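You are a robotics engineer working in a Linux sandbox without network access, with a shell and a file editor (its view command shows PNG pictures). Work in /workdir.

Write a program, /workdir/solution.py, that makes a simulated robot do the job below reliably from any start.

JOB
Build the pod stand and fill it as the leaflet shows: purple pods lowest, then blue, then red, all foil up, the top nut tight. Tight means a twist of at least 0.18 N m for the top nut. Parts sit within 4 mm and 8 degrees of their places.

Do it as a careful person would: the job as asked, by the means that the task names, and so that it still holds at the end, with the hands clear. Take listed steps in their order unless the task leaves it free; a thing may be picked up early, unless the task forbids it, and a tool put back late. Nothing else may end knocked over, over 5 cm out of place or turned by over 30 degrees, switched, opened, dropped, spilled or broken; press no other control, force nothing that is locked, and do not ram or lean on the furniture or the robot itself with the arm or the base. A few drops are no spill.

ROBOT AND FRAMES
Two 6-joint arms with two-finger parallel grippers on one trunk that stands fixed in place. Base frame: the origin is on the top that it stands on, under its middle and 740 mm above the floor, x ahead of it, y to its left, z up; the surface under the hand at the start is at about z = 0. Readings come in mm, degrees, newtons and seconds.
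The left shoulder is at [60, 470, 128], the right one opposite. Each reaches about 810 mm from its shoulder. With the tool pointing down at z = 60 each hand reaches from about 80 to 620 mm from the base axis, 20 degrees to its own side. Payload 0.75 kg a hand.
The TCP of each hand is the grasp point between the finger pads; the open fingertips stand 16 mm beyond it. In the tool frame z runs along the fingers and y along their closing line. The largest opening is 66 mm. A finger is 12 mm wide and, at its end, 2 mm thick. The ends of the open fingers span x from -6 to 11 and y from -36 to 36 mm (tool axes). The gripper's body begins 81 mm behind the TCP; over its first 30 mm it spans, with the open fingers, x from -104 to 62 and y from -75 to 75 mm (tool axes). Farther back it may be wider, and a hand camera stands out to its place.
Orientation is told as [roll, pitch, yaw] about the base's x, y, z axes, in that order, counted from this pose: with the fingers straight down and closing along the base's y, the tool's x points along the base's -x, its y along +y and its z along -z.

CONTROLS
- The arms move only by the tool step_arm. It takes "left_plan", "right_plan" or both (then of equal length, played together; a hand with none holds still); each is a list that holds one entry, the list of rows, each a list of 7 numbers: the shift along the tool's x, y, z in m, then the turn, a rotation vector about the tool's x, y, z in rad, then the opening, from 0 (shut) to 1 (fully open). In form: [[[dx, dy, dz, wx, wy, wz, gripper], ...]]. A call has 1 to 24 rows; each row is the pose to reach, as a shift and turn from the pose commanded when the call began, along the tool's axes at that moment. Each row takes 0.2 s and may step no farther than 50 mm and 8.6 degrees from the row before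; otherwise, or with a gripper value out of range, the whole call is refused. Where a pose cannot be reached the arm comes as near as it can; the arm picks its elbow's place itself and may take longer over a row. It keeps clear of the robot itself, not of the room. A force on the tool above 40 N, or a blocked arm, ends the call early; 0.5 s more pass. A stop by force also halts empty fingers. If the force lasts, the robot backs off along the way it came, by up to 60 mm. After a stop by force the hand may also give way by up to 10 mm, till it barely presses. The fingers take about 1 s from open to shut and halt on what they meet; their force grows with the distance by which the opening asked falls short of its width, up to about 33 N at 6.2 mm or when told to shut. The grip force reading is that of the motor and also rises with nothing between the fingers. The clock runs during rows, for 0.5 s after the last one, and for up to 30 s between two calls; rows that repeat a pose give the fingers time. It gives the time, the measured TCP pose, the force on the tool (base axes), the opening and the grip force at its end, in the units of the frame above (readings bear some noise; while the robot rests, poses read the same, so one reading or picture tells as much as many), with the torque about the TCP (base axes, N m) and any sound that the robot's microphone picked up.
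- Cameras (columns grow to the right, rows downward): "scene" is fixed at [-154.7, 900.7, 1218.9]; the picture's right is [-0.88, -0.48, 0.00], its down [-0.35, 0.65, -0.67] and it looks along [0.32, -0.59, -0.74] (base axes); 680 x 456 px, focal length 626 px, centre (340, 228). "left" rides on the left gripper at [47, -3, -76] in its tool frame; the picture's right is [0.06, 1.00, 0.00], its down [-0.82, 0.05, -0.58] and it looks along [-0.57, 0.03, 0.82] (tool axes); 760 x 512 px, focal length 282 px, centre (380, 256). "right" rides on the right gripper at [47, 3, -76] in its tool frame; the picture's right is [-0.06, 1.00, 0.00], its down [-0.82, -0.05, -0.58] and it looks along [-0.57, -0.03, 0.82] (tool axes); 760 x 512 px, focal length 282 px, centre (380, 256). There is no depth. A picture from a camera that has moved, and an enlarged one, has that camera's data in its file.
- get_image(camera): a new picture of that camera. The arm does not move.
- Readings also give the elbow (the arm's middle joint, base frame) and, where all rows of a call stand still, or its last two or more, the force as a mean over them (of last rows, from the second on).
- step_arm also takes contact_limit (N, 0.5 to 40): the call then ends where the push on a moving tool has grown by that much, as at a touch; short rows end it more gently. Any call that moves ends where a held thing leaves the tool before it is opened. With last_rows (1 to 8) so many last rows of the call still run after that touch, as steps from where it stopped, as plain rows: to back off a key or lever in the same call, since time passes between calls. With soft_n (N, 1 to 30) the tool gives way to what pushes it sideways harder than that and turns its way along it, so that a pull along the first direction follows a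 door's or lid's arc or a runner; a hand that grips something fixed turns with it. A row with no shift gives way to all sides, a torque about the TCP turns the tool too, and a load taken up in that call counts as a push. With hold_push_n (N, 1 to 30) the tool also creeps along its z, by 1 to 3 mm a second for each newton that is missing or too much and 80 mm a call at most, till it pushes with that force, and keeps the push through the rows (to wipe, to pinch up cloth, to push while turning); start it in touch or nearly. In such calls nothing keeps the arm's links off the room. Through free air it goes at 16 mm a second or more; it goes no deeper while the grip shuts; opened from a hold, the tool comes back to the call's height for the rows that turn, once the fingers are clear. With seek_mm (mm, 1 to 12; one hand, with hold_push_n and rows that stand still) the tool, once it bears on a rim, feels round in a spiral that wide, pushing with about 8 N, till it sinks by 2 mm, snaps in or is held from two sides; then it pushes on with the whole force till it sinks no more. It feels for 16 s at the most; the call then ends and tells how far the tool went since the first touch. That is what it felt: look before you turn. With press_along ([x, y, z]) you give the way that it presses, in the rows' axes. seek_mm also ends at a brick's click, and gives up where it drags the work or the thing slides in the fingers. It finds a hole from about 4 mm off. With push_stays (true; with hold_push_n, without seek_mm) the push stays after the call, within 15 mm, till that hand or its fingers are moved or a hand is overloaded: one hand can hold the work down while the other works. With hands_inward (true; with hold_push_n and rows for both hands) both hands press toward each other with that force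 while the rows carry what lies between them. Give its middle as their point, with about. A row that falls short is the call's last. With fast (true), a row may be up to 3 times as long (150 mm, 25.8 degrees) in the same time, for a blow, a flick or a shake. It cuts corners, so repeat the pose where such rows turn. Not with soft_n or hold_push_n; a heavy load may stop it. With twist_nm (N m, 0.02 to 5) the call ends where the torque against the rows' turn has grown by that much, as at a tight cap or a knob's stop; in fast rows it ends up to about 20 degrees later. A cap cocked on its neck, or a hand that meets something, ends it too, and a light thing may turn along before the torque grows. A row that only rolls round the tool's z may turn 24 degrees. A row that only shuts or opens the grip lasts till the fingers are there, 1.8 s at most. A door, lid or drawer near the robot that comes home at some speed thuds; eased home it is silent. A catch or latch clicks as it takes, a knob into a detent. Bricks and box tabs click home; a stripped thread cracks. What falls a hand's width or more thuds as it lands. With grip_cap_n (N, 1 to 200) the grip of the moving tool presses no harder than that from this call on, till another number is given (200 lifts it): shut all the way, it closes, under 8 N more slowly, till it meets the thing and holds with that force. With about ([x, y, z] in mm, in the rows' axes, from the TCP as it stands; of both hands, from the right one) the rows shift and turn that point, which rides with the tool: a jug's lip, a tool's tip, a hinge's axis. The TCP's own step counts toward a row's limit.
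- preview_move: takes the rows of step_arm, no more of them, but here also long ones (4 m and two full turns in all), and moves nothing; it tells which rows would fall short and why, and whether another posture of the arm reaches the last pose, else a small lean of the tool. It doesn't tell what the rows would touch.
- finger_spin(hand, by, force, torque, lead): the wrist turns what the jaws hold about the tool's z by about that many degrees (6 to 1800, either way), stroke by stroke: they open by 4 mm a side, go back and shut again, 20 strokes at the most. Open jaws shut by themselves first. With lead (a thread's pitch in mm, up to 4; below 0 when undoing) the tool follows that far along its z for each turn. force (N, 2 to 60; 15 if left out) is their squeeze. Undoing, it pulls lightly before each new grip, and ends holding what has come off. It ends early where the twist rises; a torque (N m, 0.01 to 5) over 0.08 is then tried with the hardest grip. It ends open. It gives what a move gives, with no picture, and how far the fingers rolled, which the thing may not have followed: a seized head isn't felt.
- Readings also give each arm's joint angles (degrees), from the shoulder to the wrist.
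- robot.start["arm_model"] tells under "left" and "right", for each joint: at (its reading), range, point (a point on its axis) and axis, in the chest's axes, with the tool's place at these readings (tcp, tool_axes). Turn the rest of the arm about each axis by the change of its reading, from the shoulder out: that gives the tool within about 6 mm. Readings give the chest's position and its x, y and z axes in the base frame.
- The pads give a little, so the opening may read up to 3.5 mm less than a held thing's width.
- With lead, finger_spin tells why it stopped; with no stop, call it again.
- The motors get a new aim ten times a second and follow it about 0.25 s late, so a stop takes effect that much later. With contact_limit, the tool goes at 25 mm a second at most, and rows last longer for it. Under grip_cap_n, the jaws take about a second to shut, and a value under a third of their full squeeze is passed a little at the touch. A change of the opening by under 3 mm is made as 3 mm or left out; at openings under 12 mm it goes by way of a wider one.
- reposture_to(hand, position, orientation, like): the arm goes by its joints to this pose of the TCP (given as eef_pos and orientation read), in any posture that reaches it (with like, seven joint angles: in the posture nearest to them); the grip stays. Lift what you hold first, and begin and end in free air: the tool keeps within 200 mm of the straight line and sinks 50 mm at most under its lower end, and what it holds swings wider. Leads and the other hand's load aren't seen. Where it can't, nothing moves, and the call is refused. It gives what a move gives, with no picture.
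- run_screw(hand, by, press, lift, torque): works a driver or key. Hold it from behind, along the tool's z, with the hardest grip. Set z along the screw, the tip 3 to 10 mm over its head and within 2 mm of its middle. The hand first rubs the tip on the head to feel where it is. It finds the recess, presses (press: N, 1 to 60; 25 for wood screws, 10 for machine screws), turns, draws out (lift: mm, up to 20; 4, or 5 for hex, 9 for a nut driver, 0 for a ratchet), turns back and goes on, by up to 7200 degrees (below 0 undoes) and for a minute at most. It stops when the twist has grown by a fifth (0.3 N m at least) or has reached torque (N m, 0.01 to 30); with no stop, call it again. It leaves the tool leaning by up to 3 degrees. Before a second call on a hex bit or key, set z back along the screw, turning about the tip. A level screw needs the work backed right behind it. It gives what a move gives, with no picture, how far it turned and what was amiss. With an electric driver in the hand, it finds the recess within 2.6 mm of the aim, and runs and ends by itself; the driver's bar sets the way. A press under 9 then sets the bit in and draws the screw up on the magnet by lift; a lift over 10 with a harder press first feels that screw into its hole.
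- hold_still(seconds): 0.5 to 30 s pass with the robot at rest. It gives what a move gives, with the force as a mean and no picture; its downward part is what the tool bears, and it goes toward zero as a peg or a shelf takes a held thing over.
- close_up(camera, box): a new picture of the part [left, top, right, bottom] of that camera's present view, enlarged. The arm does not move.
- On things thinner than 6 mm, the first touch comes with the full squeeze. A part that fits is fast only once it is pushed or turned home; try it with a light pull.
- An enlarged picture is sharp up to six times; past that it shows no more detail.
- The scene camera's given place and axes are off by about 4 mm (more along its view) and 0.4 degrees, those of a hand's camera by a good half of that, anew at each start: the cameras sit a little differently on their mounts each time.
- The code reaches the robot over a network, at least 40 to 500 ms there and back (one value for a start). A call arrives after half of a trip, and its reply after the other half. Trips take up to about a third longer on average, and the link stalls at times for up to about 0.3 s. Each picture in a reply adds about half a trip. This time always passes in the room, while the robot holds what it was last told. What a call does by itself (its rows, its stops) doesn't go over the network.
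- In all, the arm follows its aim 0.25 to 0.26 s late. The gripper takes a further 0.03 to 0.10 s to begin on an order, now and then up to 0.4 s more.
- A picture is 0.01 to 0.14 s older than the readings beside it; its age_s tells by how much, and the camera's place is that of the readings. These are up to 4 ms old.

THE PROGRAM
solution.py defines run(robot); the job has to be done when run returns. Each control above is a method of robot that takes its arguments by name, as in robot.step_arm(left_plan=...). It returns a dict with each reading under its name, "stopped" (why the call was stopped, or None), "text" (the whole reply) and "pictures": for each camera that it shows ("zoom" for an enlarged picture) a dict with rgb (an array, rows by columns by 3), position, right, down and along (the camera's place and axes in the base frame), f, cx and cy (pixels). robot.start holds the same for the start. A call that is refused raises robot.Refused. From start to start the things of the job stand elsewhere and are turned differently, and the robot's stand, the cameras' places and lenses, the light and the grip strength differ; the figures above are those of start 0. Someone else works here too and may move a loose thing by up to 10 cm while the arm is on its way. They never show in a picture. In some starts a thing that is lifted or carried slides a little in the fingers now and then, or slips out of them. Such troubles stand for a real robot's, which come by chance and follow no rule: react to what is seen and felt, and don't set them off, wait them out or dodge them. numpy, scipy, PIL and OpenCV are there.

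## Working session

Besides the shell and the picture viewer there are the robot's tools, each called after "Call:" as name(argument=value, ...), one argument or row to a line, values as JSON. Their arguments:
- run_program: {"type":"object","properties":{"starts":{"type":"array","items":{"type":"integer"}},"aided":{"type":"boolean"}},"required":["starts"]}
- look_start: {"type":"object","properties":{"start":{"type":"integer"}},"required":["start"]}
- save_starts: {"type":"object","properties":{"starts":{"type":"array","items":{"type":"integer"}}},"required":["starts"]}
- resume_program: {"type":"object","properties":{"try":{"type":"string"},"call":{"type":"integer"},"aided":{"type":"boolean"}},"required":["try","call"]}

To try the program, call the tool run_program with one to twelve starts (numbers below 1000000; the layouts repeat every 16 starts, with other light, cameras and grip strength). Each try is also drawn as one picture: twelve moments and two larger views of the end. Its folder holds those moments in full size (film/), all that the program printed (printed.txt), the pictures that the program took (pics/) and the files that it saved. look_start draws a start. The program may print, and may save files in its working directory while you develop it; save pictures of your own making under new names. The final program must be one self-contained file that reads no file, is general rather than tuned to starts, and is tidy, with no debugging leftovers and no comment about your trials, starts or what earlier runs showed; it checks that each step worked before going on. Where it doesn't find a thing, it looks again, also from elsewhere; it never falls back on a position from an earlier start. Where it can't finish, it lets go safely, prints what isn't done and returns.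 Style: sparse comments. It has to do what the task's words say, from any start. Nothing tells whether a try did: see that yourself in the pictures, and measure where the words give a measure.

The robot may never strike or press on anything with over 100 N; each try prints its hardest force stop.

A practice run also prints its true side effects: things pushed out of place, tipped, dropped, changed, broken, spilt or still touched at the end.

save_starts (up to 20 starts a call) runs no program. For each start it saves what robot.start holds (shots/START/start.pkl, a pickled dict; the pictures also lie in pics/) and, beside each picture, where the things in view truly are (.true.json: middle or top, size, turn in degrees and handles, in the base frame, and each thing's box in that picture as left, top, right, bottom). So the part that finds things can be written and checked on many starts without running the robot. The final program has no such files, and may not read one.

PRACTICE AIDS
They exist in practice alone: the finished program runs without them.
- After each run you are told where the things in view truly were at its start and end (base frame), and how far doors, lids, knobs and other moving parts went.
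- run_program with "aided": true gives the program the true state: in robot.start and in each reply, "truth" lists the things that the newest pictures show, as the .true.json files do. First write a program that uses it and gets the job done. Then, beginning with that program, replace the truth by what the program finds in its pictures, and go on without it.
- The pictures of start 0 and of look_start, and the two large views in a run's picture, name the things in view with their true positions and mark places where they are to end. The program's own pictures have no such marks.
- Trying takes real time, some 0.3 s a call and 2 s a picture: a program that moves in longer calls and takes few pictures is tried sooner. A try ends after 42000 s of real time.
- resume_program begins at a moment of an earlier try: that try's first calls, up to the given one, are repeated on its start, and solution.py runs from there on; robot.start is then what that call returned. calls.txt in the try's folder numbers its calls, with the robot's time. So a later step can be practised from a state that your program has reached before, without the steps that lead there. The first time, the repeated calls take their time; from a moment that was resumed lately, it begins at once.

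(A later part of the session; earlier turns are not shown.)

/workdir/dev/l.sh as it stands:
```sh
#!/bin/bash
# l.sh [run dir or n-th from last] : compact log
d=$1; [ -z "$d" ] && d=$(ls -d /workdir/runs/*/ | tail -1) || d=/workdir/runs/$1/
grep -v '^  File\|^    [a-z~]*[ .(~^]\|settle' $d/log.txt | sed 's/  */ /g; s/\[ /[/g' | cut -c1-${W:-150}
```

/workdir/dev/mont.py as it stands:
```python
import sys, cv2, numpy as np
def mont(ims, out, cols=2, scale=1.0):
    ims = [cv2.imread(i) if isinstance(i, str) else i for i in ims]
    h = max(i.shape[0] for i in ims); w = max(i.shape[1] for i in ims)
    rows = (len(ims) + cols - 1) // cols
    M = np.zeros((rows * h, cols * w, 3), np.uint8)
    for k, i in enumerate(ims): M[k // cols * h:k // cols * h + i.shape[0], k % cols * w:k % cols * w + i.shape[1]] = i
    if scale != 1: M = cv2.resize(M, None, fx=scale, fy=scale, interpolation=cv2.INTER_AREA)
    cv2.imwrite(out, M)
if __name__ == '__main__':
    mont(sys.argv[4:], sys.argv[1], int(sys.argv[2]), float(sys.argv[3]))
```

```bash
cd /workdir && cat dev/hook.py dev/tip.py dev/plan.py dev/s.sh dev/seg.sh; cat dev/counter; tail -60 runs/042_start3/log.txt
```

```text
# ======== dev hooks
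import os, pickle, time, traceback, inspect as _insp
np.set_printoptions(suppress=True, precision=1, linewidth=220)
LOGF = open('log.txt', 'w'); BENCH = []; DRAW = [True]
def log(*a): print(*a, file=LOGF, flush=True)
def mmdeg(d): return np.r_[d[:3], np.degrees(d[3:])]
def callers(n=2, m=5):
    import sys
    f = sys._getframe(n); out = []
    while f and len(out) < m:
        if f.f_code.co_name not in ('g', '<lambda>', '<genexpr>', '<listcomp>', 'fit_near_or_far'): out.append(f.f_code.co_name)
        f = f.f_back
    return out
def draw_fit(v, f, others, col):
    v.cache = getattr(v, 'cache', {})
    if 'im' not in v.cache: v.cache['im'] = np.ascontiguousarray(v.rgb[..., ::-1])
    r = f.kind.shape.outline(carry(inverse(f.T), v.T[:3, 3])); P = carry(f.T, r[:, :3]); P = P[v.shows(P, others)]
    for p in v.project(P)[0] - .5: cv2.circle(v.cache['im'], (int(p[0] * 16), int(p[1] * 16)), 10, col, -1, cv2.LINE_AA, 4)
    cv2.imwrite(f'ov_{v.n:04d}.jpg', v.cache['im'])
def wrapfit(_fit): return lambda self, kind, guess, prior, within, others=(), *a, **kw: fit(_fit, self, kind, guess, prior, within, others, *a, **kw)
def fit(_fit, self, kind, guess, prior, within, others=(), *a, **kw):
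    f = _fit(self, kind, guess, prior, within, others, *a, **kw); st = callers()
    if 'find' not in st:
        log(f'    fit#{self.n} {st[0]} {getattr(kind, "name", "stand")} good {f.good:.2f} seen {f.seen:.2f} size {f.size:.0f} d', mmdeg(difference(f.T, guess)))
        if DRAW[0]: draw_fit(self, f, others, (0, 255, 255) if hasattr(kind, 'name') else (255, 255, 0))
    return f
View.fit_well = wrapfit(View.fit_well); View.fit_any_yaw = wrapfit(View.fit_any_yaw)
_look = Arm.look
def look(self, *a, **k):
    v = _look(self, *a, **k); v.n = self.robot.n; b = BENCH[0]
    pickle.dump(dict(png=cv2.imencode('.png', v.rgb)[1], n=v.n, side=self.side, q=v.q, f=v.f, centre=v.centre, T=v.T, white=v.white, width=self.width, tool=self.tool(), errors=self.errors, truth=self.robot.truth,
        held=self.held and self.held.kind.name, grasp=self.grasp, caller=callers(), loose=[(t.kind.name, t.T, t.size) for t in b.loose], built=[(t.kind.name, t.T, t.size) for t in b.built]), open('views.pkl', 'ab'))
    return v
Arm.look = look
class Spy:
    def __init__(s, r): s.r = r; s.n = 0; s.start = r.start; s.Refused = r.Refused; s.truth = None; s.t = 0
    def __getattr__(s, name):
        def call(**k):
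            try: r = getattr(s.r, name)(**k)
            except s.Refused as e: s.n += 1; log(f'    !#{s.n} {name} REFUSED {e}'); raise
            s.n += 1; s.truth = r.get('truth'); s.t = r.get('time_s', s.t)
            extra = [l for l in r['text'].split('\n') if l and not l.startswith(('time_s', 'left_', 'right_', 'chest', 'left joints', 'right joints', 'truth', 'head pan'))]
            if name not in ('get_image', 'close_up') and (extra or r['stopped']): log(f'    !#{s.n} {name}', r['stopped'], extra, callers(2, 6))
            return r
        return call
def traced(cls, name, show=None, before=None):
    f = getattr(cls, name)
    def g(self, *a, **k):
        if before: log(f' >#{self.robot.n} {name}', before(self, *a, **k))
        try: r = f(self, *a, **k)
        except Exception as e: log(f'  #{self.robot.n} {name} raised {type(e).__name__}: {e}'); raise
        if show: log(f'  #{self.robot.n} {name}', show(self, r, *a, **k))
        return r
    setattr(cls, name, g)
def armstate(a): return f'w {a.width} gf {a.reading("grasp_force")} F {a.reading("force")} M {np.round(a.reading("moment") * 100)}'
def tname(t): return f'{t.kind.name} {t.T[:3, 3]} lean {lean_of(t.T) / DEG:.0f}'
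traced(Arm, 'settle', lambda s, r, T, *a, **k: mmdeg(difference(s.tool(), T)))
traced(Arm, 'set_fingers', lambda s, r, *a, **k: armstate(s))
_glide = Arm.glide
def glide(self, T, *a, **k):
    try: _glide(self, T, *a, **k)
    finally:
        if k.get('touching'): log(f'  #{self.robot.n} touch', mmdeg(difference(self.tool(), T)), armstate(self))
Arm.glide = glide
traced(Builder, 'rub', lambda s, r, arm, T, rad, *a: f'r {rad} {mmdeg(difference(arm.tool() @ arm.grasp, T))} ' + armstate(arm))
traced(Builder, 'take', lambda s, r, o: f'{r} w {o.arm.width} q {o.arm.q / DEG}', lambda s, o: f'{tname(o.thing)} {o.arm.side} tilt {o.tilt / DEG:.0f} heading {wrap(o.heading) / DEG:.0f} cost {o.cost:.1f}')
traced(Builder, 'stroke', lambda s, r, way, angle, step, torque, *a: f'{angle / DEG:.0f} tq {torque} stopped {r}')
traced(Builder, 'sight_nut', lambda s, r, *a: f'{r:.2f}')
traced(Builder, 'strokes', None, lambda s, *a: '')
traced(Builder, 'search', None, lambda s, k: k.name)
traced(Builder, 'inspect', lambda s, r: f'built {len(s.built)}', lambda s: '')
traced(Builder, 'look_under', lambda s, r: f'built {len(s.built)}', lambda s: '')
traced(Builder, 'review', lambda s, r, v, doubts: [(t.kind.name[0], n) for t, n in doubts.items()])
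traced(Builder, 'sight_tiers', lambda s, r, v: [round(float(wrap(yaw_of(t.T) - yaw_of(s.parts(TIER)[0].T), QUARTER) / DEG), 1) for t in s.parts(TIER)[1:]])
traced(Builder, 'shift', None, lambda s, t: tname(t))
traced(Builder, 'put_down', None, lambda s, arm, *a: arm.held.kind.name)
traced(Builder, 'forget', None, lambda s, t: tname(t) + str(callers(3, 3)))
traced(Builder, 'find_stand', lambda s, r, v: r is not None)
traced(Builder, 'survey', lambda s, r: f'{len(s.loose)} things; missing {[k.name for k in KINDS if s.missing(k)]} surplus {[k.name for k in KINDS if sum(t.kind is k for t in s.loose) > k.count]}\n' + '\n'.join(f'  {a.side} {np.r_[a.errors[:6] / DEG, a.errors[6:9]]}' for a in s.arms))
_ff = View.find_fallen
def ff(self, kind, *a):
    f = _ff(self, kind, *a); log(f'    fallen#{self.n} {kind.name}', f and (f.T[:3, 3], round(lean_of(f.T) / DEG), round(f.good, 2), round(f.seen, 2)))
    if f: draw_fit(self, f, (), (0, 0, 255))
    return f
View.find_fallen = ff
def snapshot(b):
    th = lambda t: t and (t.kind.name, t.T.copy(), t.size)
    return dict(arms=[dict(errors=a.errors, extra=a.friction.extra.copy(), mount=a.mount, white=a.white, aim=a.aim, opening=a.opening, held=th(a.held), grasp=a.grasp, q=a.q, grip=a.grip, attempts=a.attempts, reply={k: v for k, v in a.reply.items() if k != 'pictures'}) for a in b.arms],
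                loose=[th(t) for t in b.loose], built=[th(t) for t in b.built], gone=[th(t) for t in b.gone])
def plain(s):
    for d in s['arms']: d['grip'] = d['grip'] and dict(d['grip'].__dict__)
    return s
def restore(b, s):
    K = {k.name: k for k in KINDS}; th = lambda t: t and Thing(K[t[0]], t[1], t[2])
    for a, d in zip(b.arms, s['arms']):
        a.note(d['reply']); a.errors, a.friction.extra, a.mount, a.white, a.aim, a.opening, a.held, a.grasp, a.q = d['errors'], d['extra'], d['mount'], d['white'], d['aim'], d['opening'], th(d['held']), d['grasp'], d['q']
        if d.get('grip'): a.grip = Grip(0, 0, 0, 0, 0); a.grip.__dict__.update(d['grip']); a.attempts = d['attempts']
    b.loose, b.built = [th(t) for t in s['loose']], [th(t) for t in s['built']]; b.gone = [th(t) for t in s.get('gone', [])]
_adv = Builder.advance
def advance(self):
    held = next((a for a in self.arms if a.held), None)
    log(f'== #{self.robot.n} t {self.robot.t} cpu {time.process_time():.0f} built {len(self.built)} loose {len(self.loose)}', held.held.kind.name + ' held' if held else '')
    pickle.dump((self.robot.n, 'advance', plain(snapshot(self))), open('states.pkl', 'ab'))
    try: return _adv(self)
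    except Trouble as e: log(f'TROUBLE #{self.robot.n} {e}'); raise
Builder.advance = advance
RESUME = None
_run = run
def main(b): return _build(b)
_build = Builder.build
Builder.build = lambda b: main(b)
_init = Builder.__init__
def init(b, spy):
    _init(b, spy); BENCH.append(b)
    if RESUME:
        with open(f'/workdir/runs/{RESUME[0]}/states.pkl', 'rb') as f:
            while True:
                n, name, s = pickle.load(f)
                if n == RESUME[1]: break
        restore(b, s); spy.n = n
Builder.__init__ = init
def run(robot):
    spy = Spy(robot)
    if RESUME: spy.start = pickle.load(open(f'/workdir/runs/{RESUME[0]}/start.pkl', 'rb'))
    pickle.dump(dict(spy.start), open('start.pkl', 'wb'))
    try: _run(spy)
    except Exception as e: log(traceback.format_exc()); print('CRASHED', len(BENCH[0].built), type(e).__name__, e)
    log(f'END #{spy.n} t {spy.t} cpu {time.process_time():.0f}')

# ======== dev: leaves one pod with its foot on the rim and hides that until a chosen stage
TIP = {}
def tilted(b):
    P = b.robot.start['pictures']['scene']; uv = View(P, np.ones(3)).project(b.top() * (1, 1, 0.5))[0]
    r = b.robot.close_up(camera='scene', box=[int(x) for x in np.r_[uv - (66, 44), uv + (66, 44)]])
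    tr = r['truth']; tr = tr['things'] if isinstance(tr, dict) else tr
    return [(t['name'][:5], t['centre'], t['tilt']) for t in tr if 'coffee' in t['name'] and t['tilt'] > 8]
_insert = Builder.insert
def insert_tip(self, arm):
    if not TIP:
        import fcntl
        with open('/workdir/dev/counter', 'a+') as f:
            fcntl.flock(f, fcntl.LOCK_EX); f.seek(0); k = len(f.read()); f.write('x')
        TIP.update(zip(('pod', 'stage'), PLANS[k % len(PLANS)])); TIP['rng'] = np.random.default_rng(k); log('TIP plan', TIP)
    if len(self.built) != TIP['pod'] or TIP.get('done'): return _insert(self, arm)
    seat = self.line_up(arm); back = inverse(arm.grasp); rng = TIP['rng']
    a = rng.uniform(0, 7); d = np.r_[np.cos(a), np.sin(a), 0] * rng.uniform(7, 10)
    arm.glide(nudged(raised(seat.T, 16), d) @ back, 8.0); arm.settle(nudged(raised(seat.T, 11), d) @ back, 0.8, 4, touching=True)
    thing = self.release(arm); T = tilted(self); log(f'TIP #{self.robot.n}', T)
    if not T or np.hypot(*(np.array(T[0][1]) - seat.T[:3, 3])[:2]) > 15 or T[0][1][2] < seat.T[2, 3]: raise Trouble('tip failed')
    TIP['done'] = True; TIP['thing'] = thing; thing.T = seat.T; self.loose.remove(thing); self.built.append(thing)
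Builder.insert = insert_tip
_judge = Builder.judge
def judge_tip(self, view, thing, T):
    if len(self.built) >= TIP.get('stage', 0) and 'look_under' in callers(1, 6): TIP['thing'] = None
    if thing is TIP.get('thing'): return True, Fit(thing.kind, T, view.T)
    return _judge(self, view, thing, T)
Builder.judge = judge_tip
PLANS = [(5, 8), (11, 14), (17, 20), (17, 21), (5, 14), (11, 20)]
#!/bin/bash
# s.sh N : summary of the last N runs
for d in $(ls -d /workdir/runs/*/ | tail -${1:-1}); do echo "--- $(basename $d)"; grep -h 'DROP\|TROUBLE\|survey\|^END\|search\|>#.* shift\|forget\|Error\|REFUSED\|!#\|take False' $d/log.txt | grep -v 'torque grew' | sed 's/  */ /g; s/\[ /[/g' | cut -c1-${W:-170} | head -${H:-25}; done
seg () 
{ 
    W=${W:-160} dev/l.sh $1 | awk -v a=$2 -v b=$3 '{ if (match($0,/#[0-9]+/)) {n=substr($0,RSTART+1,RLENGTH-1)+0} if (n>=a && n<=b) print }' | uniq
}
xxxxxx  #744 set_fingers w 65.6 gf 0.0 F [ 0.  -0.1 -3.8] M [-3. -5. -7.]
== #744 t 1502.2 cpu 198 built 21 loose 0 
 >#744 look_under 
    fit#747 sight_tiers stand good 0.62 seen 0.91 size 3400 d [-0.  -1.8  2.2 -0.   0.1 -6.8]
    fit#747 sight_tiers stand good 0.29 seen 0.46 size 709 d [ 0.2 -0.  -0.2 -0.  -0.  -0.3]
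    fit#747 sight_tiers stand good 0.67 seen 0.62 size 919 d [ 0.3  0.6 -0.6 -0.1 -0.   0.1]
    fit#747 sight_tiers stand good 0.69 seen 0.66 size 903 d [-0.1  0.6 -0.5 -0.  -0.1 -0.2]
  #747 sight_tiers [0.7, 1.8]
    fit#747 judge purple pod good 0.00 seen 0.00 size 0 d [0. 0. 0. 0. 0. 0.]
    fit#747 judge purple pod good 0.86 seen 0.13 size 25 d [-4.   0.2 -1.8  7.2 -8.1 -0. ]
    fit#747 judge purple pod good 0.86 seen 0.55 size 125 d [ 1.3 -1.9 -4.5 -0.3  0.2 -0. ]
    fit#747 judge purple pod good 0.74 seen 0.54 size 123 d [-1.1  0.4 -7.5  1.5  5.3 -0. ]
    fit#747 judge purple pod good 0.44 seen 0.52 size 133 d [-0.5  0.7  1.2 -0.7  1.6  0. ]
    fit#747 judge purple pod good 0.89 seen 0.53 size 134 d [ 3.9 -2.3 -0.4 -2.5  2.3 -0. ]
    fit#747 judge purple pod good 0.51 seen 0.23 size 39 d [-1.4  1.3  1.2 -1.9 -2.5 -0. ]
    fit#747 judge purple pod good 0.56 seen 0.23 size 40 d [-1.5  1.6  1.4 -1.1 -2.6 -0. ]
    fit#747 judge blue pod good 0.97 seen 0.65 size 162 d [ 0.2  0.5 -1.  -1.2  0.4 -0. ]
    fit#747 judge blue pod good 0.00 seen 0.00 size 0 d [0. 0. 0. 0. 0. 0.]
    fit#747 judge blue pod good 0.58 seen 0.20 size 39 d [ 3.1 -2.3 -7.8  7.6 -7.9  0.2]
    fit#747 judge blue pod good 0.49 seen 0.22 size 36 d [ 0.  -0.1 -0.8 -0.3 -0.6  0. ]
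    fit#747 judge blue pod good 0.45 seen 0.22 size 36 d [ 0.4 -0.5 -1.  -0.8 -1.8  0. ]
    fit#747 judge blue pod good 0.98 seen 0.71 size 158 d [ 0.2 -0.4 -0.4 -2.2  0.4 -0. ]
    fit#747 judge red pod good 0.76 seen 0.72 size 180 d [-1.3 -1.3  0.4 -1.7  0.7 -0. ]
    fit#747 judge red pod good 0.75 seen 0.71 size 179 d [-2.  -2.4 -0.9 -4.8  2.6 -0. ]
    fit#747 judge red pod good 0.85 seen 0.71 size 162 d [ 0.3  0.5 -0.9 -1.5  0.   0. ]
    fit#747 judge red pod good 0.85 seen 0.71 size 162 d [ 0.4  1.  -1.2 -1.5  0.   0. ]
    fit#747 judge red pod good 0.93 seen 0.10 size 24 d [ 0.7 -0.4  0.9 -0.3 -0.3 -0. ]
    fit#747 judge red pod good 0.00 seen 0.00 size 0 d [0. 0. 0. 0. 0. 0.]
    fit#747 judge red pod good 0.57 seen 0.13 size 28 d [-0.2 -0.1 -4.1 11.3 -0.3 -0. ]
  #747 review [('p', 0), ('p', 0), ('b', 0), ('b', 0), ('r', 0), ('r', 0)]
    fit#750 sight_tiers stand good 0.62 seen 0.94 size 3467 d [ 0.7 -0.7  1.9 -0.2  0.2 -6.9]
    fit#750 sight_tiers stand good 0.66 seen 0.41 size 695 d [-0.4 -0.5 -0.  -0.1  0.1  4.8]
    fit#750 sight_tiers stand good 0.64 seen 0.55 size 872 d [ 0.4 -0.5 -0.7  0.   0.  -0.5]
    fit#750 sight_tiers stand good 0.68 seen 0.65 size 912 d [ 0.1 -0.2 -0.5 -0.1  0.   0.2]
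  #750 sight_tiers [-4.6, -2.9]
    fit#750 judge purple pod good 0.90 seen 0.56 size 136 d [ 0.  -0.9 -0.8  0.7  0.8 -0. ]
    fit#750 judge purple pod good 0.00 seen 0.00 size 0 d [0. 0. 0. 0. 0. 0.]
    fit#750 judge purple pod good 0.00 seen 0.00 size 0 d [0. 0. 0. 0. 0. 0.]
    fit#750 judge blue pod good 0.91 seen 0.71 size 169 d [-0.9 -1.  -0.9  0.3  1.7 -0. ]
    fit#750 judge blue pod good 0.00 seen 0.00 size 0 d [0. 0. 0. 0. 0. 0.]
    fit#750 judge blue pod good 0.00 seen 0.00 size 0 d [0. 0. 0. 0. 0. 0.]
    fit#750 judge red pod good 0.00 seen 0.00 size 0 d [0. 0. 0. 0. 0. 0.]
    fit#750 judge red pod good 1.00 seen 0.17 size 27 d [ -2.7  -1.9 -13.4  -1.8  -1.6   0. ]
    fit#750 judge red pod good 0.70 seen 0.72 size 169 d [ 0.7 -0.9 -1.   0.1  1.3 -0. ]
    fit#750 judge red pod good 0.68 seen 0.68 size 157 d [ 0.3 -0.  -4.1  4.2  6.5  0. ]
  #750 review [('p', 0), ('b', 0), ('r', 0)]
    fit#752 sight_tiers stand good 0.68 seen 0.93 size 3511 d [-0.4 -1.1  1.2  0.1 -0.  -6.5]
    fit#752 sight_tiers stand good 0.70 seen 0.45 size 661 d [ 0.2 -0.9 -0.7 -0.   0.   0.4]
    fit#752 sight_tiers stand good 0.70 seen 0.67 size 991 d [-0.2 -0.2 -0.5 -0.   0.   0.2]
    fit#752 sight_tiers stand good 0.70 seen 0.67 size 928 d [ 0.  -0.3 -0.5 -0.   0.1 -0.6]
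  #752 sight_tiers [-4.7, -3.8]
    fit#752 judge purple pod good 0.82 seen 0.62 size 130 d [-0.   0.3 -1.2  1.5 -0.5 -0. ]
    fit#752 judge purple pod good 0.78 seen 0.63 size 132 d [ 0.1  0.8 -1.1  2.2 -0.7 -0. ]
    fit#752 judge blue pod good 0.81 seen 0.70 size 145 d [-0.1 -0.5 -1.2  1.8  0.3 -0. ]
    fit#752 judge blue pod good 0.81 seen 0.69 size 143 d [-0.  -1.1 -1.6  1.7  0.3 -0. ]
    fit#752 judge red pod good 0.70 seen 0.63 size 132 d [-0.6 -1.1 -0.9  1.1  0.9 -0. ]
    fit#752 judge red pod good 0.68 seen 0.62 size 130 d [-0.6 -2.8 -1.5  0.7  1.3 -0. ]
  #752 review []
  #752 look_under built 21
END #753 t 1537.8 cpu 214
```

```bash
cd /workdir && grep -n 'sight_tiers\|stroke\|^==' runs/042_start3/log.txt | tail -60 | cut -c1-170
```

```text
632:  #623 stroke -105 tq 0.15 stopped False
639:  #628 stroke -105 tq 0.15 stopped False
646:  #633 stroke -105 tq 0.15 stopped False
653:  #639 stroke -105 tq 0.15 stopped False
660:  #647 stroke -105 tq 0.15 stopped False
667:  #653 stroke -105 tq 0.15 stopped False
674:  #658 stroke -105 tq 0.15 stopped False
681:  #664 stroke -105 tq 0.15 stopped False
688:  #672 stroke -105 tq 0.15 stopped False
695:  #679 stroke -105 tq 0.15 stopped False
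702:  #686 stroke -105 tq 0.15 stopped False
709:  #691 stroke -105 tq 0.15 stopped False
716:  #696 stroke -105 tq 0.15 stopped False
723:  #701 stroke -105 tq 0.15 stopped False
729:    !#708 step_arm stopped in row 22 (left hand): the torque grew by the amount asked; the commanded pose is now the measured one ['stopped in row 22 (left hand): the
731:  #710 stroke -105 tq 0.15 stopped True
738:  #718 stroke -60 tq 0.33 stopped False
741:    !#723 step_arm stopped in row 10 (left hand): the torque grew by the amount asked; the commanded pose is now the measured one ['stopped in row 10 (left hand): the
743:  #727 stroke -60 tq 0.26 stopped True
747:    fit#730 sight_tiers stand good 0.59 seen 0.90 size 3328 d [-0.4 -1.2  2.3 -0.1 -0.1 -6.3]
748:    fit#730 sight_tiers stand good 0.30 seen 0.43 size 665 d [ 0.1 -0.1 -0.1 -0.  -0.  -0.6]
749:    fit#730 sight_tiers stand good 0.66 seen 0.59 size 893 d [ 0.3  0.5 -0.4 -0.1 -0.  -0.1]
750:    fit#730 sight_tiers stand good 0.71 seen 0.66 size 902 d [-0.2  0.3 -0.4 -0.  -0.1  0.1]
751:  #730 sight_tiers [1.7, 4.3]
754:    fit#734 sight_tiers stand good 0.58 seen 0.90 size 3329 d [-0.4 -1.3  2.6 -0.1 -0.1 -6.7]
755:    fit#734 sight_tiers stand good 0.31 seen 0.44 size 677 d [ 0.2 -0.2 -0.1 -0.  -0.  -0.4]
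756:    fit#734 sight_tiers stand good 0.71 seen 0.59 size 901 d [ 0.3  0.5 -0.7 -0.1 -0.   0.3]
757:    fit#734 sight_tiers stand good 0.69 seen 0.67 size 919 d [-0.2  0.6 -0.7 -0.  -0.1 -1.8]
758:  #734 sight_tiers [2.0, 2.6]
759:    fit#736 sight_tiers stand good 0.61 seen 0.91 size 3381 d [ 0.6 -1.6  2.5 -0.1  0.2 -7.9]
760:    fit#736 sight_tiers stand good 0.32 seen 0.45 size 689 d [ 0.2 -0.1 -0.2 -0.  -0.   0.7]
761:    fit#736 sight_tiers stand good 0.71 seen 0.62 size 928 d [ 0.3  0.5 -0.7 -0.  -0.   0.3]
762:    fit#736 sight_tiers stand good 0.69 seen 0.68 size 910 d [-0.2  0.5 -0.6 -0.1 -0.1 -1. ]
763:  #736 sight_tiers [2.3, 1.5]
764:    fit#738 sight_tiers stand good 0.63 seen 0.91 size 3392 d [ 0.2 -0.9  2.4 -0.3  0.1 -9.1]
765:    fit#738 sight_tiers stand good 0.34 seen 0.41 size 629 d [ 0.2 -0.1 -0.4 -0.  -0.   1.7]
766:    fit#738 sight_tiers stand good 0.73 seen 0.63 size 940 d [ 0.4  0.5 -0.6 -0.  -0.   0.1]
767:    fit#738 sight_tiers stand good 0.69 seen 0.68 size 912 d [-0.2  0.4 -0.5 -0.  -0.1 -0.6]
768:  #738 sight_tiers [2.3, 1.0]
770:    fit#741 sight_tiers stand good 0.54 seen 0.91 size 3376 d [ 0.3 -2.1  2.6  0.2  0.1 -6.9]
771:    fit#741 sight_tiers stand good 0.33 seen 0.44 size 673 d [ 0.1 -0.2 -0.3 -0.  -0.  -0.2]
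772:    fit#741 sight_tiers stand good 0.73 seen 0.62 size 923 d [ 0.2  0.6 -0.7 -0.1  0.  -1.7]
773:    fit#741 sight_tiers stand good 0.66 seen 0.66 size 908 d [-0.3  0.7 -0.7 -0.1 -0.1  0.9]
774:  #741 sight_tiers [0.7, 1.9]
776:== #744 t 1502.2 cpu 198 built 21 loose 0 
778:    fit#747 sight_tiers stand good 0.62 seen 0.91 size 3400 d [-0.  -1.8  2.2 -0.   0.1 -6.8]
779:    fit#747 sight_tiers stand good 0.29 seen 0.46 size 709 d [ 0.2 -0.  -0.2 -0.  -0.  -0.3]
780:    fit#747 sight_tiers stand good 0.67 seen 0.62 size 919 d [ 0.3  0.6 -0.6 -0.1 -0.   0.1]
781:    fit#747 sight_tiers stand good 0.69 seen 0.66 size 903 d [-0.1  0.6 -0.5 -0.  -0.1 -0.2]
782:  #747 sight_tiers [0.7, 1.8]
805:    fit#750 sight_tiers stand good 0.62 seen 0.94 size 3467 d [ 0.7 -0.7  1.9 -0.2  0.2 -6.9]
806:    fit#750 sight_tiers stand good 0.66 seen 0.41 size 695 d [-0.4 -0.5 -0.  -0.1  0.1  4.8]
807:    fit#750 sight_tiers stand good 0.64 seen 0.55 size 872 d [ 0.4 -0.5 -0.7  0.   0.  -0.5]
808:    fit#750 sight_tiers stand good 0.68 seen 0.65 size 912 d [ 0.1 -0.2 -0.5 -0.1  0.   0.2]
809:  #750 sight_tiers [-4.6, -2.9]
821:    fit#752 sight_tiers stand good 0.68 seen 0.93 size 3511 d [-0.4 -1.1  1.2  0.1 -0.  -6.5]
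822:    fit#752 sight_tiers stand good 0.70 seen 0.45 size 661 d [ 0.2 -0.9 -0.7 -0.   0.   0.4]
823:    fit#752 sight_tiers stand good 0.70 seen 0.67 size 991 d [-0.2 -0.2 -0.5 -0.   0.   0.2]
824:    fit#752 sight_tiers stand good 0.70 seen 0.67 size 928 d [ 0.  -0.3 -0.5 -0.   0.1 -0.6]
825:  #752 sight_tiers [-4.7, -3.8]
```

```bash
cd /workdir && cat src/20_vision.py
```

```text
# ---------------------------------------------------------------- vision

# hue, its tolerance, least saturation and least chroma, once the table has been made white
PAINTS = {PURPLE: (272, 24, 0.10, 0.07), BLUE: (216, 22, 0.12, 0.10), RED: (0, 14, 0.16, 0.13),
          GREEN: (148, 35, 0.11, 0.03), WOOD: (29, 11, 0.24, 0.07), BRASS: (44, 9, 0.40, 0.12)}
EDGE_MIX = np.array([[0.33, 0.34, 0.33], [1.0, -1.0, 0.0], [-0.45, -0.45, 0.9]], np.float32).T
TABLE = (-50, 690, -600, 600)


def table_colour(rgb):
    pixels = rgb[::4, ::4].reshape(-1, 3).astype(np.float32)
    light = pixels.sum(1)
    pale = pixels.min(1) > 0.55 * pixels.max(1)
    chosen = pale & (light >= np.percentile(light, 60))
    return np.median(pixels[chosen] if chosen.any() else pixels, 0)


class Fit:
    """Where a thing was seen: good is the share of its visible outline that the picture bears out."""

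    def __init__(self, kind, T, eye, cov=None, good=0.0, seen=0.0, size=0.0):
        self.kind, self.T, self.eye, self.cov = kind, T, eye, cov
        self.good, self.seen, self.size = good, seen, size


class View:
    """One picture with the pose of its camera and the fingers that stand before it."""

    def __init__(self, picture, white):
        self.f, self.centre = picture["f"], np.array([picture["cx"], picture["cy"]])
        axes = np.array([picture[k] for k in ("right", "down", "along")]).T
        self.T = self.told = pose(picture["position"], Rotation.from_matrix(axes).as_matrix())
        self.rgb = picture["rgb"]
        self.white = white
        self.size = np.array(self.rgb.shape[1::-1])
        self.arm = self.q = None
        self.fingers, self.fits = [], []

    @lru_cache(maxsize=10)
    def layer(self, key):
        if key == "edges":
            return (self.rgb / self.white).astype(np.float32) @ EDGE_MIX
        if key == "hsv":
            smooth = cv2.GaussianBlur((self.rgb / self.white).astype(np.float32), (0, 0), 1.0)
            return cv2.cvtColor(smooth, cv2.COLOR_RGB2HSV)
        h, s, v = np.moveaxis(self.layer("hsv"), 2, 0)
        if key == DARK:
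            return ((v < 0.56) & (s * v < 0.09)).astype(np.float32)
        hue, tolerance, saturation, chroma = PAINTS[key]
        return ((np.abs(wrap(h - hue, 360)) < tolerance) & (s > saturation) & (s * v > chroma)).astype(np.float32)

    def project(self, points):
        q = carry(inverse(self.T), points)
        return self.f * q[..., :2] / np.maximum(q[..., 2:], 1.0) + self.centre, q[..., 2]

    def on_level(self, uv, z):
        ray = self.T[:3, :3] @ np.r_[(uv - self.centre) / self.f, 1]
        return self.T[:3, 3] + ray * (z - self.T[2, 3]) / min(ray[2], -1e-3)

    def shows(self, points, others=()):
        uv, depth = self.project(points)
        shown = (depth > 15) & (uv > 4).all(1) & (uv < self.size - 4).all(1)
        for shape, T in self.fingers + list(others):
            back = inverse(T)
            shown[shown] = ~shape.hides(carry(back, self.T[:3, 3]), carry(back, points[shown]))
        return shown

    def edges_near(self, uv, normal, colours, reach, coarse):
        """Along each normal: offset and strength of the best edge, and how well its colour agrees."""
        step, blur = max(0.5, reach / 16), max(1.0, reach / 7)
        n = int((reach + 3 * blur + 2) / step)
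        offsets = np.arange(-n, n + 1) * step
        line = uv[:, None] + offsets[:, None] * normal[:, None]
        beside = 1.2 * blur * normal[:, None, ::-1] * (1, -1)
        profile = sum(sample(self.layer("edges"), line + k * beside) for k in (-1, 0, 1)) / 3
        slope = np.linalg.norm(gaussian_filter1d(profile, blur / step, axis=1, order=1), axis=2) * blur / step
        light = gaussian_filter1d(profile[..., 0], 2 * blur / step, axis=1)
        strength = slope / (0.25 + light)
        agreement = np.full(slope.shape, 0.5, np.float32)
        gap = int(round(2.2 * blur / step))
        for colour in set(colours) - {PLAIN}:
            rows = colours == colour
            paint = gaussian_filter1d(sample(self.layer(colour), line[rows]), blur / step, axis=1)
            inside, outside = np.roll(paint, gap, 1), np.roll(paint, -gap, 1)
            agreement[rows] = inside * (1 - 0.6 * outside)
            if coarse and colour != DARK:
                strength[rows] += 0.5 * np.maximum(-np.gradient(paint, axis=1), 0) * blur / step
        slope = strength if coarse else slope
        peak = (slope >= np.roll(slope, 1, 1)) & (slope > np.roll(slope, -1, 1)) & (np.abs(offsets) <= reach)
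        score = peak * np.sqrt(strength) * (0.12 + agreement) ** (1 + coarse) * np.exp(-0.8 * (offsets / reach) ** 2)
        k, i = np.arange(len(uv)), score.argmax(1).clip(1, 2 * n - 1)
        a, b, c = slope[k, i - 1], slope[k, i], slope[k, i + 1]
        offset = offsets[i] + step * np.clip(0.5 * (a - c) / np.minimum(a - 2 * b + c, -1e-9), -1, 1)
        return offset, np.where(peak[k, i], strength[k, i], 0), agreement[k, i]

    def in_front(self, kind, T, others):
        eye = self.T[:3, 3]
        ray = carry(T, kind.shape.middle) - eye
        width = np.arcsin(min(1, 1.3 * kind.shape.radius / np.linalg.norm(ray)))
        for shape, S in others:
            other = carry(S, shape.middle) - eye
            if np.arccos(np.clip(unit(ray) @ unit(other), -1, 1)) < width + np.arcsin(
                    min(1, shape.radius / np.linalg.norm(other))):
                yield shape, S

    def fit(self, kind, guess, prior, within, others=(), start=None):
        """Lays the outline of a thing onto the picture's edges, searching within so many mm of the guess."""
        others = list(self.in_front(kind, guess, others))
        eye, stiffness, T = self.T[:3, 3], np.linalg.inv(prior), guess if start is None else start
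        scale = self.f / np.linalg.norm(carry(T, kind.shape.middle) - eye)
        finest = max(1.6, 0.6 * scale)
        reach = max(within * scale, finest)
        for _ in range(20):
            coarse = reach > 1.6 * finest
            rows = kind.shape.outline(carry(inverse(T), eye))
            points = carry(T, rows[:, :3])
            shown = self.shows(points, others)
            if shown.sum() < 10:
                return Fit(kind, T, self.T)
            seen = rows[shown, 9].sum() / rows[:, 9].sum()
            rows, points = rows[shown], points[shown]
            uv, depth = self.project(points)
            tangent, outward = (self.project(points + 0.01 * rows[:, k:k + 3] @ T[:3, :3].T)[0] - uv for k in (3, 6))
            normal = unit(tangent)[:, ::-1] * (1, -1)
            normal[(normal * outward).sum(1) < 0] *= -1
            pixels = np.linalg.norm(tangent, axis=1) * 100 * rows[:, 9]
            offset, strength, agreement = self.edges_near(uv, normal, rows[:, 10].astype(int), reach, coarse)
            weight = np.minimum(pixels / 3, 1.5) * np.minimum(strength / 0.08, 1) ** 2
            weight *= (0.05 + agreement ** 2 if coarse else np.minimum(0.2 + 2 * agreement, 1)) / max(0.5, reach / 3) ** 2
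            weight *= np.where(points[:, 2] < 2.5, 0.4, 1)
            push = np.c_[normal, -(normal * (uv - self.centre)).sum(1) / self.f] @ self.T[:3, :3].T
            push *= (self.f / depth)[:, None]
            J = np.c_[push, np.cross(points - T[:3, 3], push)]
            pull, change = stiffness @ difference(T, guess), np.zeros(6)
            for width in (1.0, 0.8, 0.6) if coarse else (1.0, 0.6, 0.4):
                w = weight / (1 + ((offset - J @ change) / (width * reach)) ** 2) ** 2
                H = J.T @ (J * w[:, None]) + stiffness
                change = np.linalg.solve(H, J.T @ (w * offset) - pull)
            T = nudged(T, change[:3], change[3:])
            if np.percentile(np.abs(J @ change), 90) < (0.2 if reach > finest else 0.1) * reach:
                if reach == finest:
                    break
                reach = max(0.62 * reach, finest)
        borne_out = (np.abs(offset - J @ change) < 0.6 * finest) & (strength > 0.015) & (agreement > 0.2)
        return Fit(kind, T, self.T, np.linalg.inv(H), pixels[borne_out].sum() / pixels.sum(), seen, pixels.sum())

    def fit_well(self, kind, guess, prior, within, others=(), tries=7):
        """The best of several fits that begin at different likely poses."""
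        changes = np.random.default_rng(0).normal(size=(tries, 6)) @ np.linalg.cholesky(prior).T
        fits = [self.fit(kind, guess, prior, within, others, nudged(guess, d[:3], d[3:]))
                for d in changes * np.r_[0, [0.7] * (tries - 1)][:, None]]
        return max(fits, key=lambda fit: fit.good - 0.004 * squared(difference(fit.T, guess), prior))

    def fit_near_or_far(self, kind, guess, near, far, within, others=()):
        """A fit under the narrow prior or, if that is not convincing, a clearly better one under the wide prior."""
        fit = self.fit_well(kind, guess, near, within, others)
        if fit.good < kind.convincing:
            wide = self.fit_well(kind, guess, far, within + 1, others, 25)
            if wide.good > fit.good + 0.1 and wide.seen > 0.7 * fit.seen:
                return wide
        return fit

    def fit_any_yaw(self, kind, guess, prior, within, others=()):
        fits = [self.fit(kind, turned(guess, yaw), prior, within, others)
                for yaw in np.arange(0, 90, 18) * DEG]
        return max(fits, key=lambda fit: fit.good)

    def shows_bare(self, kind, T, others):
        """Whether the picture shows nothing of a thing where it ought to."""
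        middles = kind.drums * (1, 1, 0, 0.3)
        points = carry(T, np.vstack([ring(0.7 * r, z, 8) + (x, y, 0) for (x, y, _, z), r in zip(middles, kind.drums[:, 2])]))
        shown = self.shows(points, others)
        uv, depth = self.project(points[shown])
        if shown.mean() < 0.7 or depth.max() > 480:
            return False
        return sample(self.layer(kind.colour), uv[None]).mean() < 0.12 and np.median(sample(self.layer("hsv"), uv[None])[..., 2]) > 0.4

    def uncovered(self, others):
        """Mask of the pixels that neither the fingers nor the given things cover."""
        mask = np.ones(self.rgb.shape[:2], np.float32)
        for shape, T in self.fingers + list(others):
            for corners in shape.corners:
                uv, depth = self.project(carry(T, corners))
                if (depth > 3).sum() > 2:
                    cv2.fillConvexPoly(mask, cv2.convexHull(uv[depth > 3].clip(-2e4, 2e4).astype(np.int32)), 0)
        return mask

    def footprints(self, kind, mask):
        """Poses on the table at which the cross-sections of a standing thing show its colour."""
        step = 3
        x, y = np.meshgrid(np.arange(TABLE[0] - 60, TABLE[1] + 60, step), np.arange(TABLE[2] - 30, TABLE[3] + 60, step),
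                           indexing="ij")
        u, v = np.mgrid[-84:85:step, -84:85:step] if kind.radius > 30 else np.mgrid[-33:34:step, -33:34:step]
        yaws = np.arange(0, 90, 7.5) * DEG if kind is TIER else [0.0]
        scores = np.zeros((len(yaws),) + x.shape)
        for z, discs in kind.sections:
            uv, depth = self.project(np.dstack([x, y, np.full(x.shape, z)]))
            shown = sample(mask, uv, cv2.BORDER_CONSTANT) * (depth > 30) * (depth < 480)
            paint = sample(self.layer(kind.colour), uv) * shown
            for score, yaw in zip(scores, yaws):
                distance = np.min([np.hypot(u - c[0], v - c[1]) - r
                                   for *at, r in discs for c in [rz(yaw)[:2, :2] @ at]], 0)
                for weight, zone in ((1, distance < 0), (-1 if kind.radius > 30 else -0.3, np.abs(distance - 9) < 5)):
                    kernel = (zone / zone.sum()).astype(np.float32)
                    painted, visible = (cv2.filter2D(a.astype(np.float32), -1, kernel) for a in (paint, shown))
                    score += weight * painted / np.maximum(visible, 0.6) / len(kind.sections)
        best, which = scores.max(0) * on_table(x, y), scores.argmax(0)
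        for _ in range(kind.count + 3):
            i = np.unravel_index(best.argmax(), best.shape)
            if best[i] < 0.42:
                break
            yield standing(x[i], y[i], 0, yaws[which[i]])
            best[np.hypot(x - x[i], y - y[i]) < max(1.2 * kind.radius, 26)] = 0

    def find(self, slack, others=()):
        """All the things that stand on the table; slack is the doubt about its height in mm."""
        prior = spread((15, 15, slack), (0.3 * DEG * slack, 0.3 * DEG * slack, 10 * DEG))
        mask, fits = self.uncovered(others), []
        for kind in KINDS:
            for guess in self.footprints(kind, mask):
                fit = self.fit(kind, guess, prior, 7, others)
                if kind in (BASE, POST) and fit.good > 0.4:
                    fit = self.fit_any_yaw(kind, fit.T, prior, 2.5, others)
                if fit.good > 0.68 and fit.seen > 0.55 and fit.size > 45:
                    fits.append(fit)
        kept = []
        for fit in sorted(fits, key=lambda fit: -fit.good):
            if all(apart(fit.T, other.T) > 24 for other in kept):
                kept.append(fit)
        return kept

    def patches(self, colour, others):
        """Middles and areas of the patches of a colour that the given things do not account for."""
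        paint = self.layer(colour) * cv2.erode(self.uncovered(others), np.ones((5, 5)))
        for step, size in ((cv2.MORPH_OPEN, 3), (cv2.MORPH_CLOSE, 7)):
            paint = cv2.morphologyEx(paint, step, np.ones((size, size)))
        _, _, stats, middles = cv2.connectedComponentsWithStats(paint.astype(np.uint8))
        return sorted(zip(middles[1:], stats[1:, cv2.CC_STAT_AREA]), key=lambda patch: -patch[1])[:8]

    def find_fallen(self, kind, known, stand):
        """The best fit of a thing in any posture, on the table or on the stand, or None."""
        flat = kind.radius > 30
        area = (kind.drums[:, 2] ** 2).sum() * np.pi if flat else 2 * kind.drums[0, 2] * kind.drums[0, 3]
        levels = [0.0] + sorted({round(thing.T[2, 3] + top) for thing in stand for top in thing.kind.drums[:, 3]})
        alike, fits = [thing for thing in known if thing.kind.colour == kind.colour], []
        alike += [self.fit(thing.kind, thing.T, spread(3, DEG), 6) for thing in alike]
        for middle, pixels in self.patches(kind.colour, outlines(alike)):
            for z in levels:
                point = self.on_level(middle, z + (7 if flat else 15))
                depth = self.project(point)[1]
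                if not (40 < depth < 430 and 0.25 < pixels * (depth / self.f) ** 2 / area < 3.5):
                    continue
                if not (np.hypot(*(point - stand[0].T[:3, 3])[:2]) < 80 if z else on_table(*point[:2])):
                    continue
                leans = ((0, 20) if z else (0, 180)) if flat else (0, 35, 85, 180) if z else (0, 85, 180)
                prior = spread((10, 10, 8 if z else 2), np.array([12, 12, 20] if z else [7, 7, 20]) * DEG)
                for lean in leans:
                    for lie in range(0, 360, 30) if lean % 180 else range(0, 90, 18) if kind.square else [0]:
                        guess = kind.resting(rz(lie * DEG) @ ry(lean * DEG), np.r_[point[:2], z])
                        fits.append(self.fit(kind, guess, prior, 8, outlines(known)))
        fits = [fit for fit in fits if fit.good > kind.fair + 0.08 and fit.seen > 0.4 and fit.size > 90]
        return max(fits, key=lambda fit: fit.good + 0.1 * fit.seen, default=None)


def outlines(things):
    return [(thing.kind.shape, thing.T) for thing in things]


def squared(d, cov):
    return d @ np.linalg.solve(cov, d)


def sample(image, uv, border=cv2.BORDER_REPLICATE):
    x, y = (np.ascontiguousarray(uv[..., k] - 0.5, np.float32) for k in (0, 1))
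    return cv2.remap(image, x, y, cv2.INTER_LINEAR, borderMode=border)


def on_table(x, y):
    x0, x1, y0, y1 = TABLE
    return (x0 < x) & (x < x1) & (y0 < y) & (y < y1) & ((x < 580) | (y > -90)) & (np.hypot(x - 60, abs(y) - 470) > 100)
```

```bash
cd /workdir && cat dev/st.py dev/all.py dev/sub.py; ls dev; sed -n 1,40p dev/side.py
```

```text
# load a snapshot offline: b = state(run, n)
exec(open('/workdir/dev/all.py').read())
def state(run,n):
    S=load_all(f'/workdir/runs/{run}/states.pkl'); s=[x for x in S if x[0]==n][0][2]
    b=Builder(FakeRobot(pickle.load(open(f'/workdir/runs/{run}/start.pkl','rb'))))
    K=KN; th=lambda t: t and Thing(K[t[0]],t[1],t[2])
    for a,d in zip(b.arms,s['arms']):
        a.note(d['reply']); a.errors,a.friction.extra,a.mount,a.white,a.aim,a.opening,a.held,a.grasp,a.q=d['errors'],d['extra'],d['mount'],d['white'],d['aim'],d['opening'],th(d['held']),d['grasp'],d['q']
        if d.get('grip'): a.grip=Grip(0,0,0,0,0); a.grip.__dict__.update(d['grip']); a.attempts=d['attempts']
    b.loose,b.built=[th(t) for t in s['loose']],[th(t) for t in s['built']]
    return b
import sys,pickle,time,glob,json; sys.path.insert(0,'/workdir/dev')
from mont import mont
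for f in sorted(glob.glob('/workdir/src/*.py')): exec(compile(open(f).read(),f,'exec'))
np.set_printoptions(suppress=True,precision=2,linewidth=200)
def draw(v,fits,text=True):
    im=np.ascontiguousarray(v.rgb[...,::-1])
    for f in fits:
        r=f.kind.shape.outline(carry(inverse(f.T),v.T[:3,3])); P=carry(f.T,r[:,:3]); P=P[v.shows(P)]
        uv=v.project(P)[0]
        for p in uv-.5: cv2.circle(im,(int(p[0]*16),int(p[1]*16)),8,(0,255,255),-1,cv2.LINE_AA,4)
        if text and len(uv): cv2.putText(im,f'{f.kind.name[:6]} {getattr(f,"good",0):.2f}',tuple(int(a) for a in uv.min(0)),0,.5,(255,255,255),1,cv2.LINE_AA)
    return im
class FakeRobot:
    def __init__(s,start): s.start=start
def bench0(n=0,cls=None): return (cls or Bench)(FakeRobot(pickle.load(open(f'/workdir/shots/{n}/start.pkl','rb'))))
KN={k.name:k for k in KINDS}
def load_all(path):
    out=[]
    with open(path,'rb') as f:
        while True:
            try: out.append(pickle.load(f))
            except EOFError: return out
def view_of(d,rgb=None):
    rgb=cv2.imdecode(d['png'],1) if rgb is None else rgb
    v=View(dict(f=d['f'],cx=d['centre'][0],cy=d['centre'][1],rgb=rgb,position=d['T'][:3,3],right=d['T'][:3,0],down=d['T'][:3,1],along=d['T'][:3,2]),d['white']); v.fingers=[(finger_shape(d['width']),d['tool'])]; v.d=d
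    v.built=[Thing(KN[k],T,s) for k,T,s in d['built']]; v.loose=[Thing(KN[k],T,s) for k,T,s in d['loose']]; return v
def mmdeg(d): return np.r_[d[:3], np.degrees(d[3:])]
def bright(im,top=150): return (255*np.clip(im/top,0,1)**.8).astype(np.uint8)
def sub(f,*pairs):
    s=open(f).read()
    for a,b in pairs:
        assert s.count(a)>=1,(f,a); s=s.replace(a,b)
    open(f,'w').write(s)
def between(f,a,b,new):
    s=open(f).read(); i=s.index(a); j=s.index(b,i) if b else len(s); open(f,'w').write(s[:i]+new+s[j:])
a6.py
a6b.py
a7.py
a7b.py
all.py
build.sh
c1.py
cal1.py
cal2.py
cal3.py
col.py
counter
cov.py
cov2.py
crop.py
d1.py
dims.py
drop.py
e1.py
e2.py
e3.py
e4.py
e5.py
e6.py
e7.py
e8.py
fr.py
fr2.py
hook.py
ins.py
j.py
j1.py
j2.py
j3.py
k1.py
kin0.py
l.sh
lib0.py
m1.py
m2.py
m3.py
m4.py
meas.py
mont.py
ov.py
p1.py
plan.py
podfit.py
pods.py
r.py
s.sh
seg.sh
shape0.py
side.py
st.py
stand.py
sub.py
sv.py
tip.py
toss.py
tq.py
tq2.py
trace.py
tv.py
watch.py
x1.py
x2.py
x2b.py
x2c.py
# side.py run [a|b]: replays the side check offline
exec(open('/workdir/dev/all.py').read())
import re
class A: held=None
_fw=View.fit_well; G=[]
def fw(s,*a,**k): f=_fw(s,*a,**k); G.append(f); return f
View.fit_well=fw
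run=sys.argv[1]; ns=[int(m[0]) for m in re.findall(r'SIDE #(\d+) \((\d+)',open(f'/workdir/runs/{run}/log.txt').read()) if m[1]=='50']
for d in load_all(f'/workdir/runs/{run}/views.pkl'):
    if d['n'] not in ns: continue
    v=view_of(d); b=Builder.__new__(Builder); b.built,b.loose=v.built,v.loose; v.arm=A; t0=time.time(); G.clear(); T0=v.T
    ok=b.sight_tiers(v); tiers=b.parts(TIER)
    tr=d['truth']; tr=tr['things'] if isinstance(tr,dict) else tr or []
    ty=[t['yaw'] for t in sorted((t for t in tr if t['name']=='pod tier' and t['centre'][2]>15),key=lambda t:t['centre'][2])]
    print(d['n'],d['side'],ok,[round(float(f.good),2) for f in G],'shift',(carry(T0@inverse(v.T),b.top())-b.top()).round(1),'yaws',[round(float(wrap(yaw_of(t.T),QUARTER)/DEG),1) for t in tiers],[wrap(y,90) for y in ty],f'{time.time()-t0:.1f}s')
    out=[]
    for pod in b.parts(*PODS):
        G.clear(); r,T=b.judge(v,pod,pod.T); f=[f for f in G if f.T is T][0]
        out.append('+' if r else '.' if r is None else f' [{pod.kind.name[0]}{pod.T[:2,3].round()} g{f.good:.2f} s{f.seen:.2f} ap{apart(T,pod.T):.0f} dz{T[2,3]-pod.T[2,3]:.0f} l{lean_of(T)/DEG:.0f} near{G[0].good:.2f}] ')
    print('    ',''.join(out),f'{time.time()-t0:.1f}s')
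```

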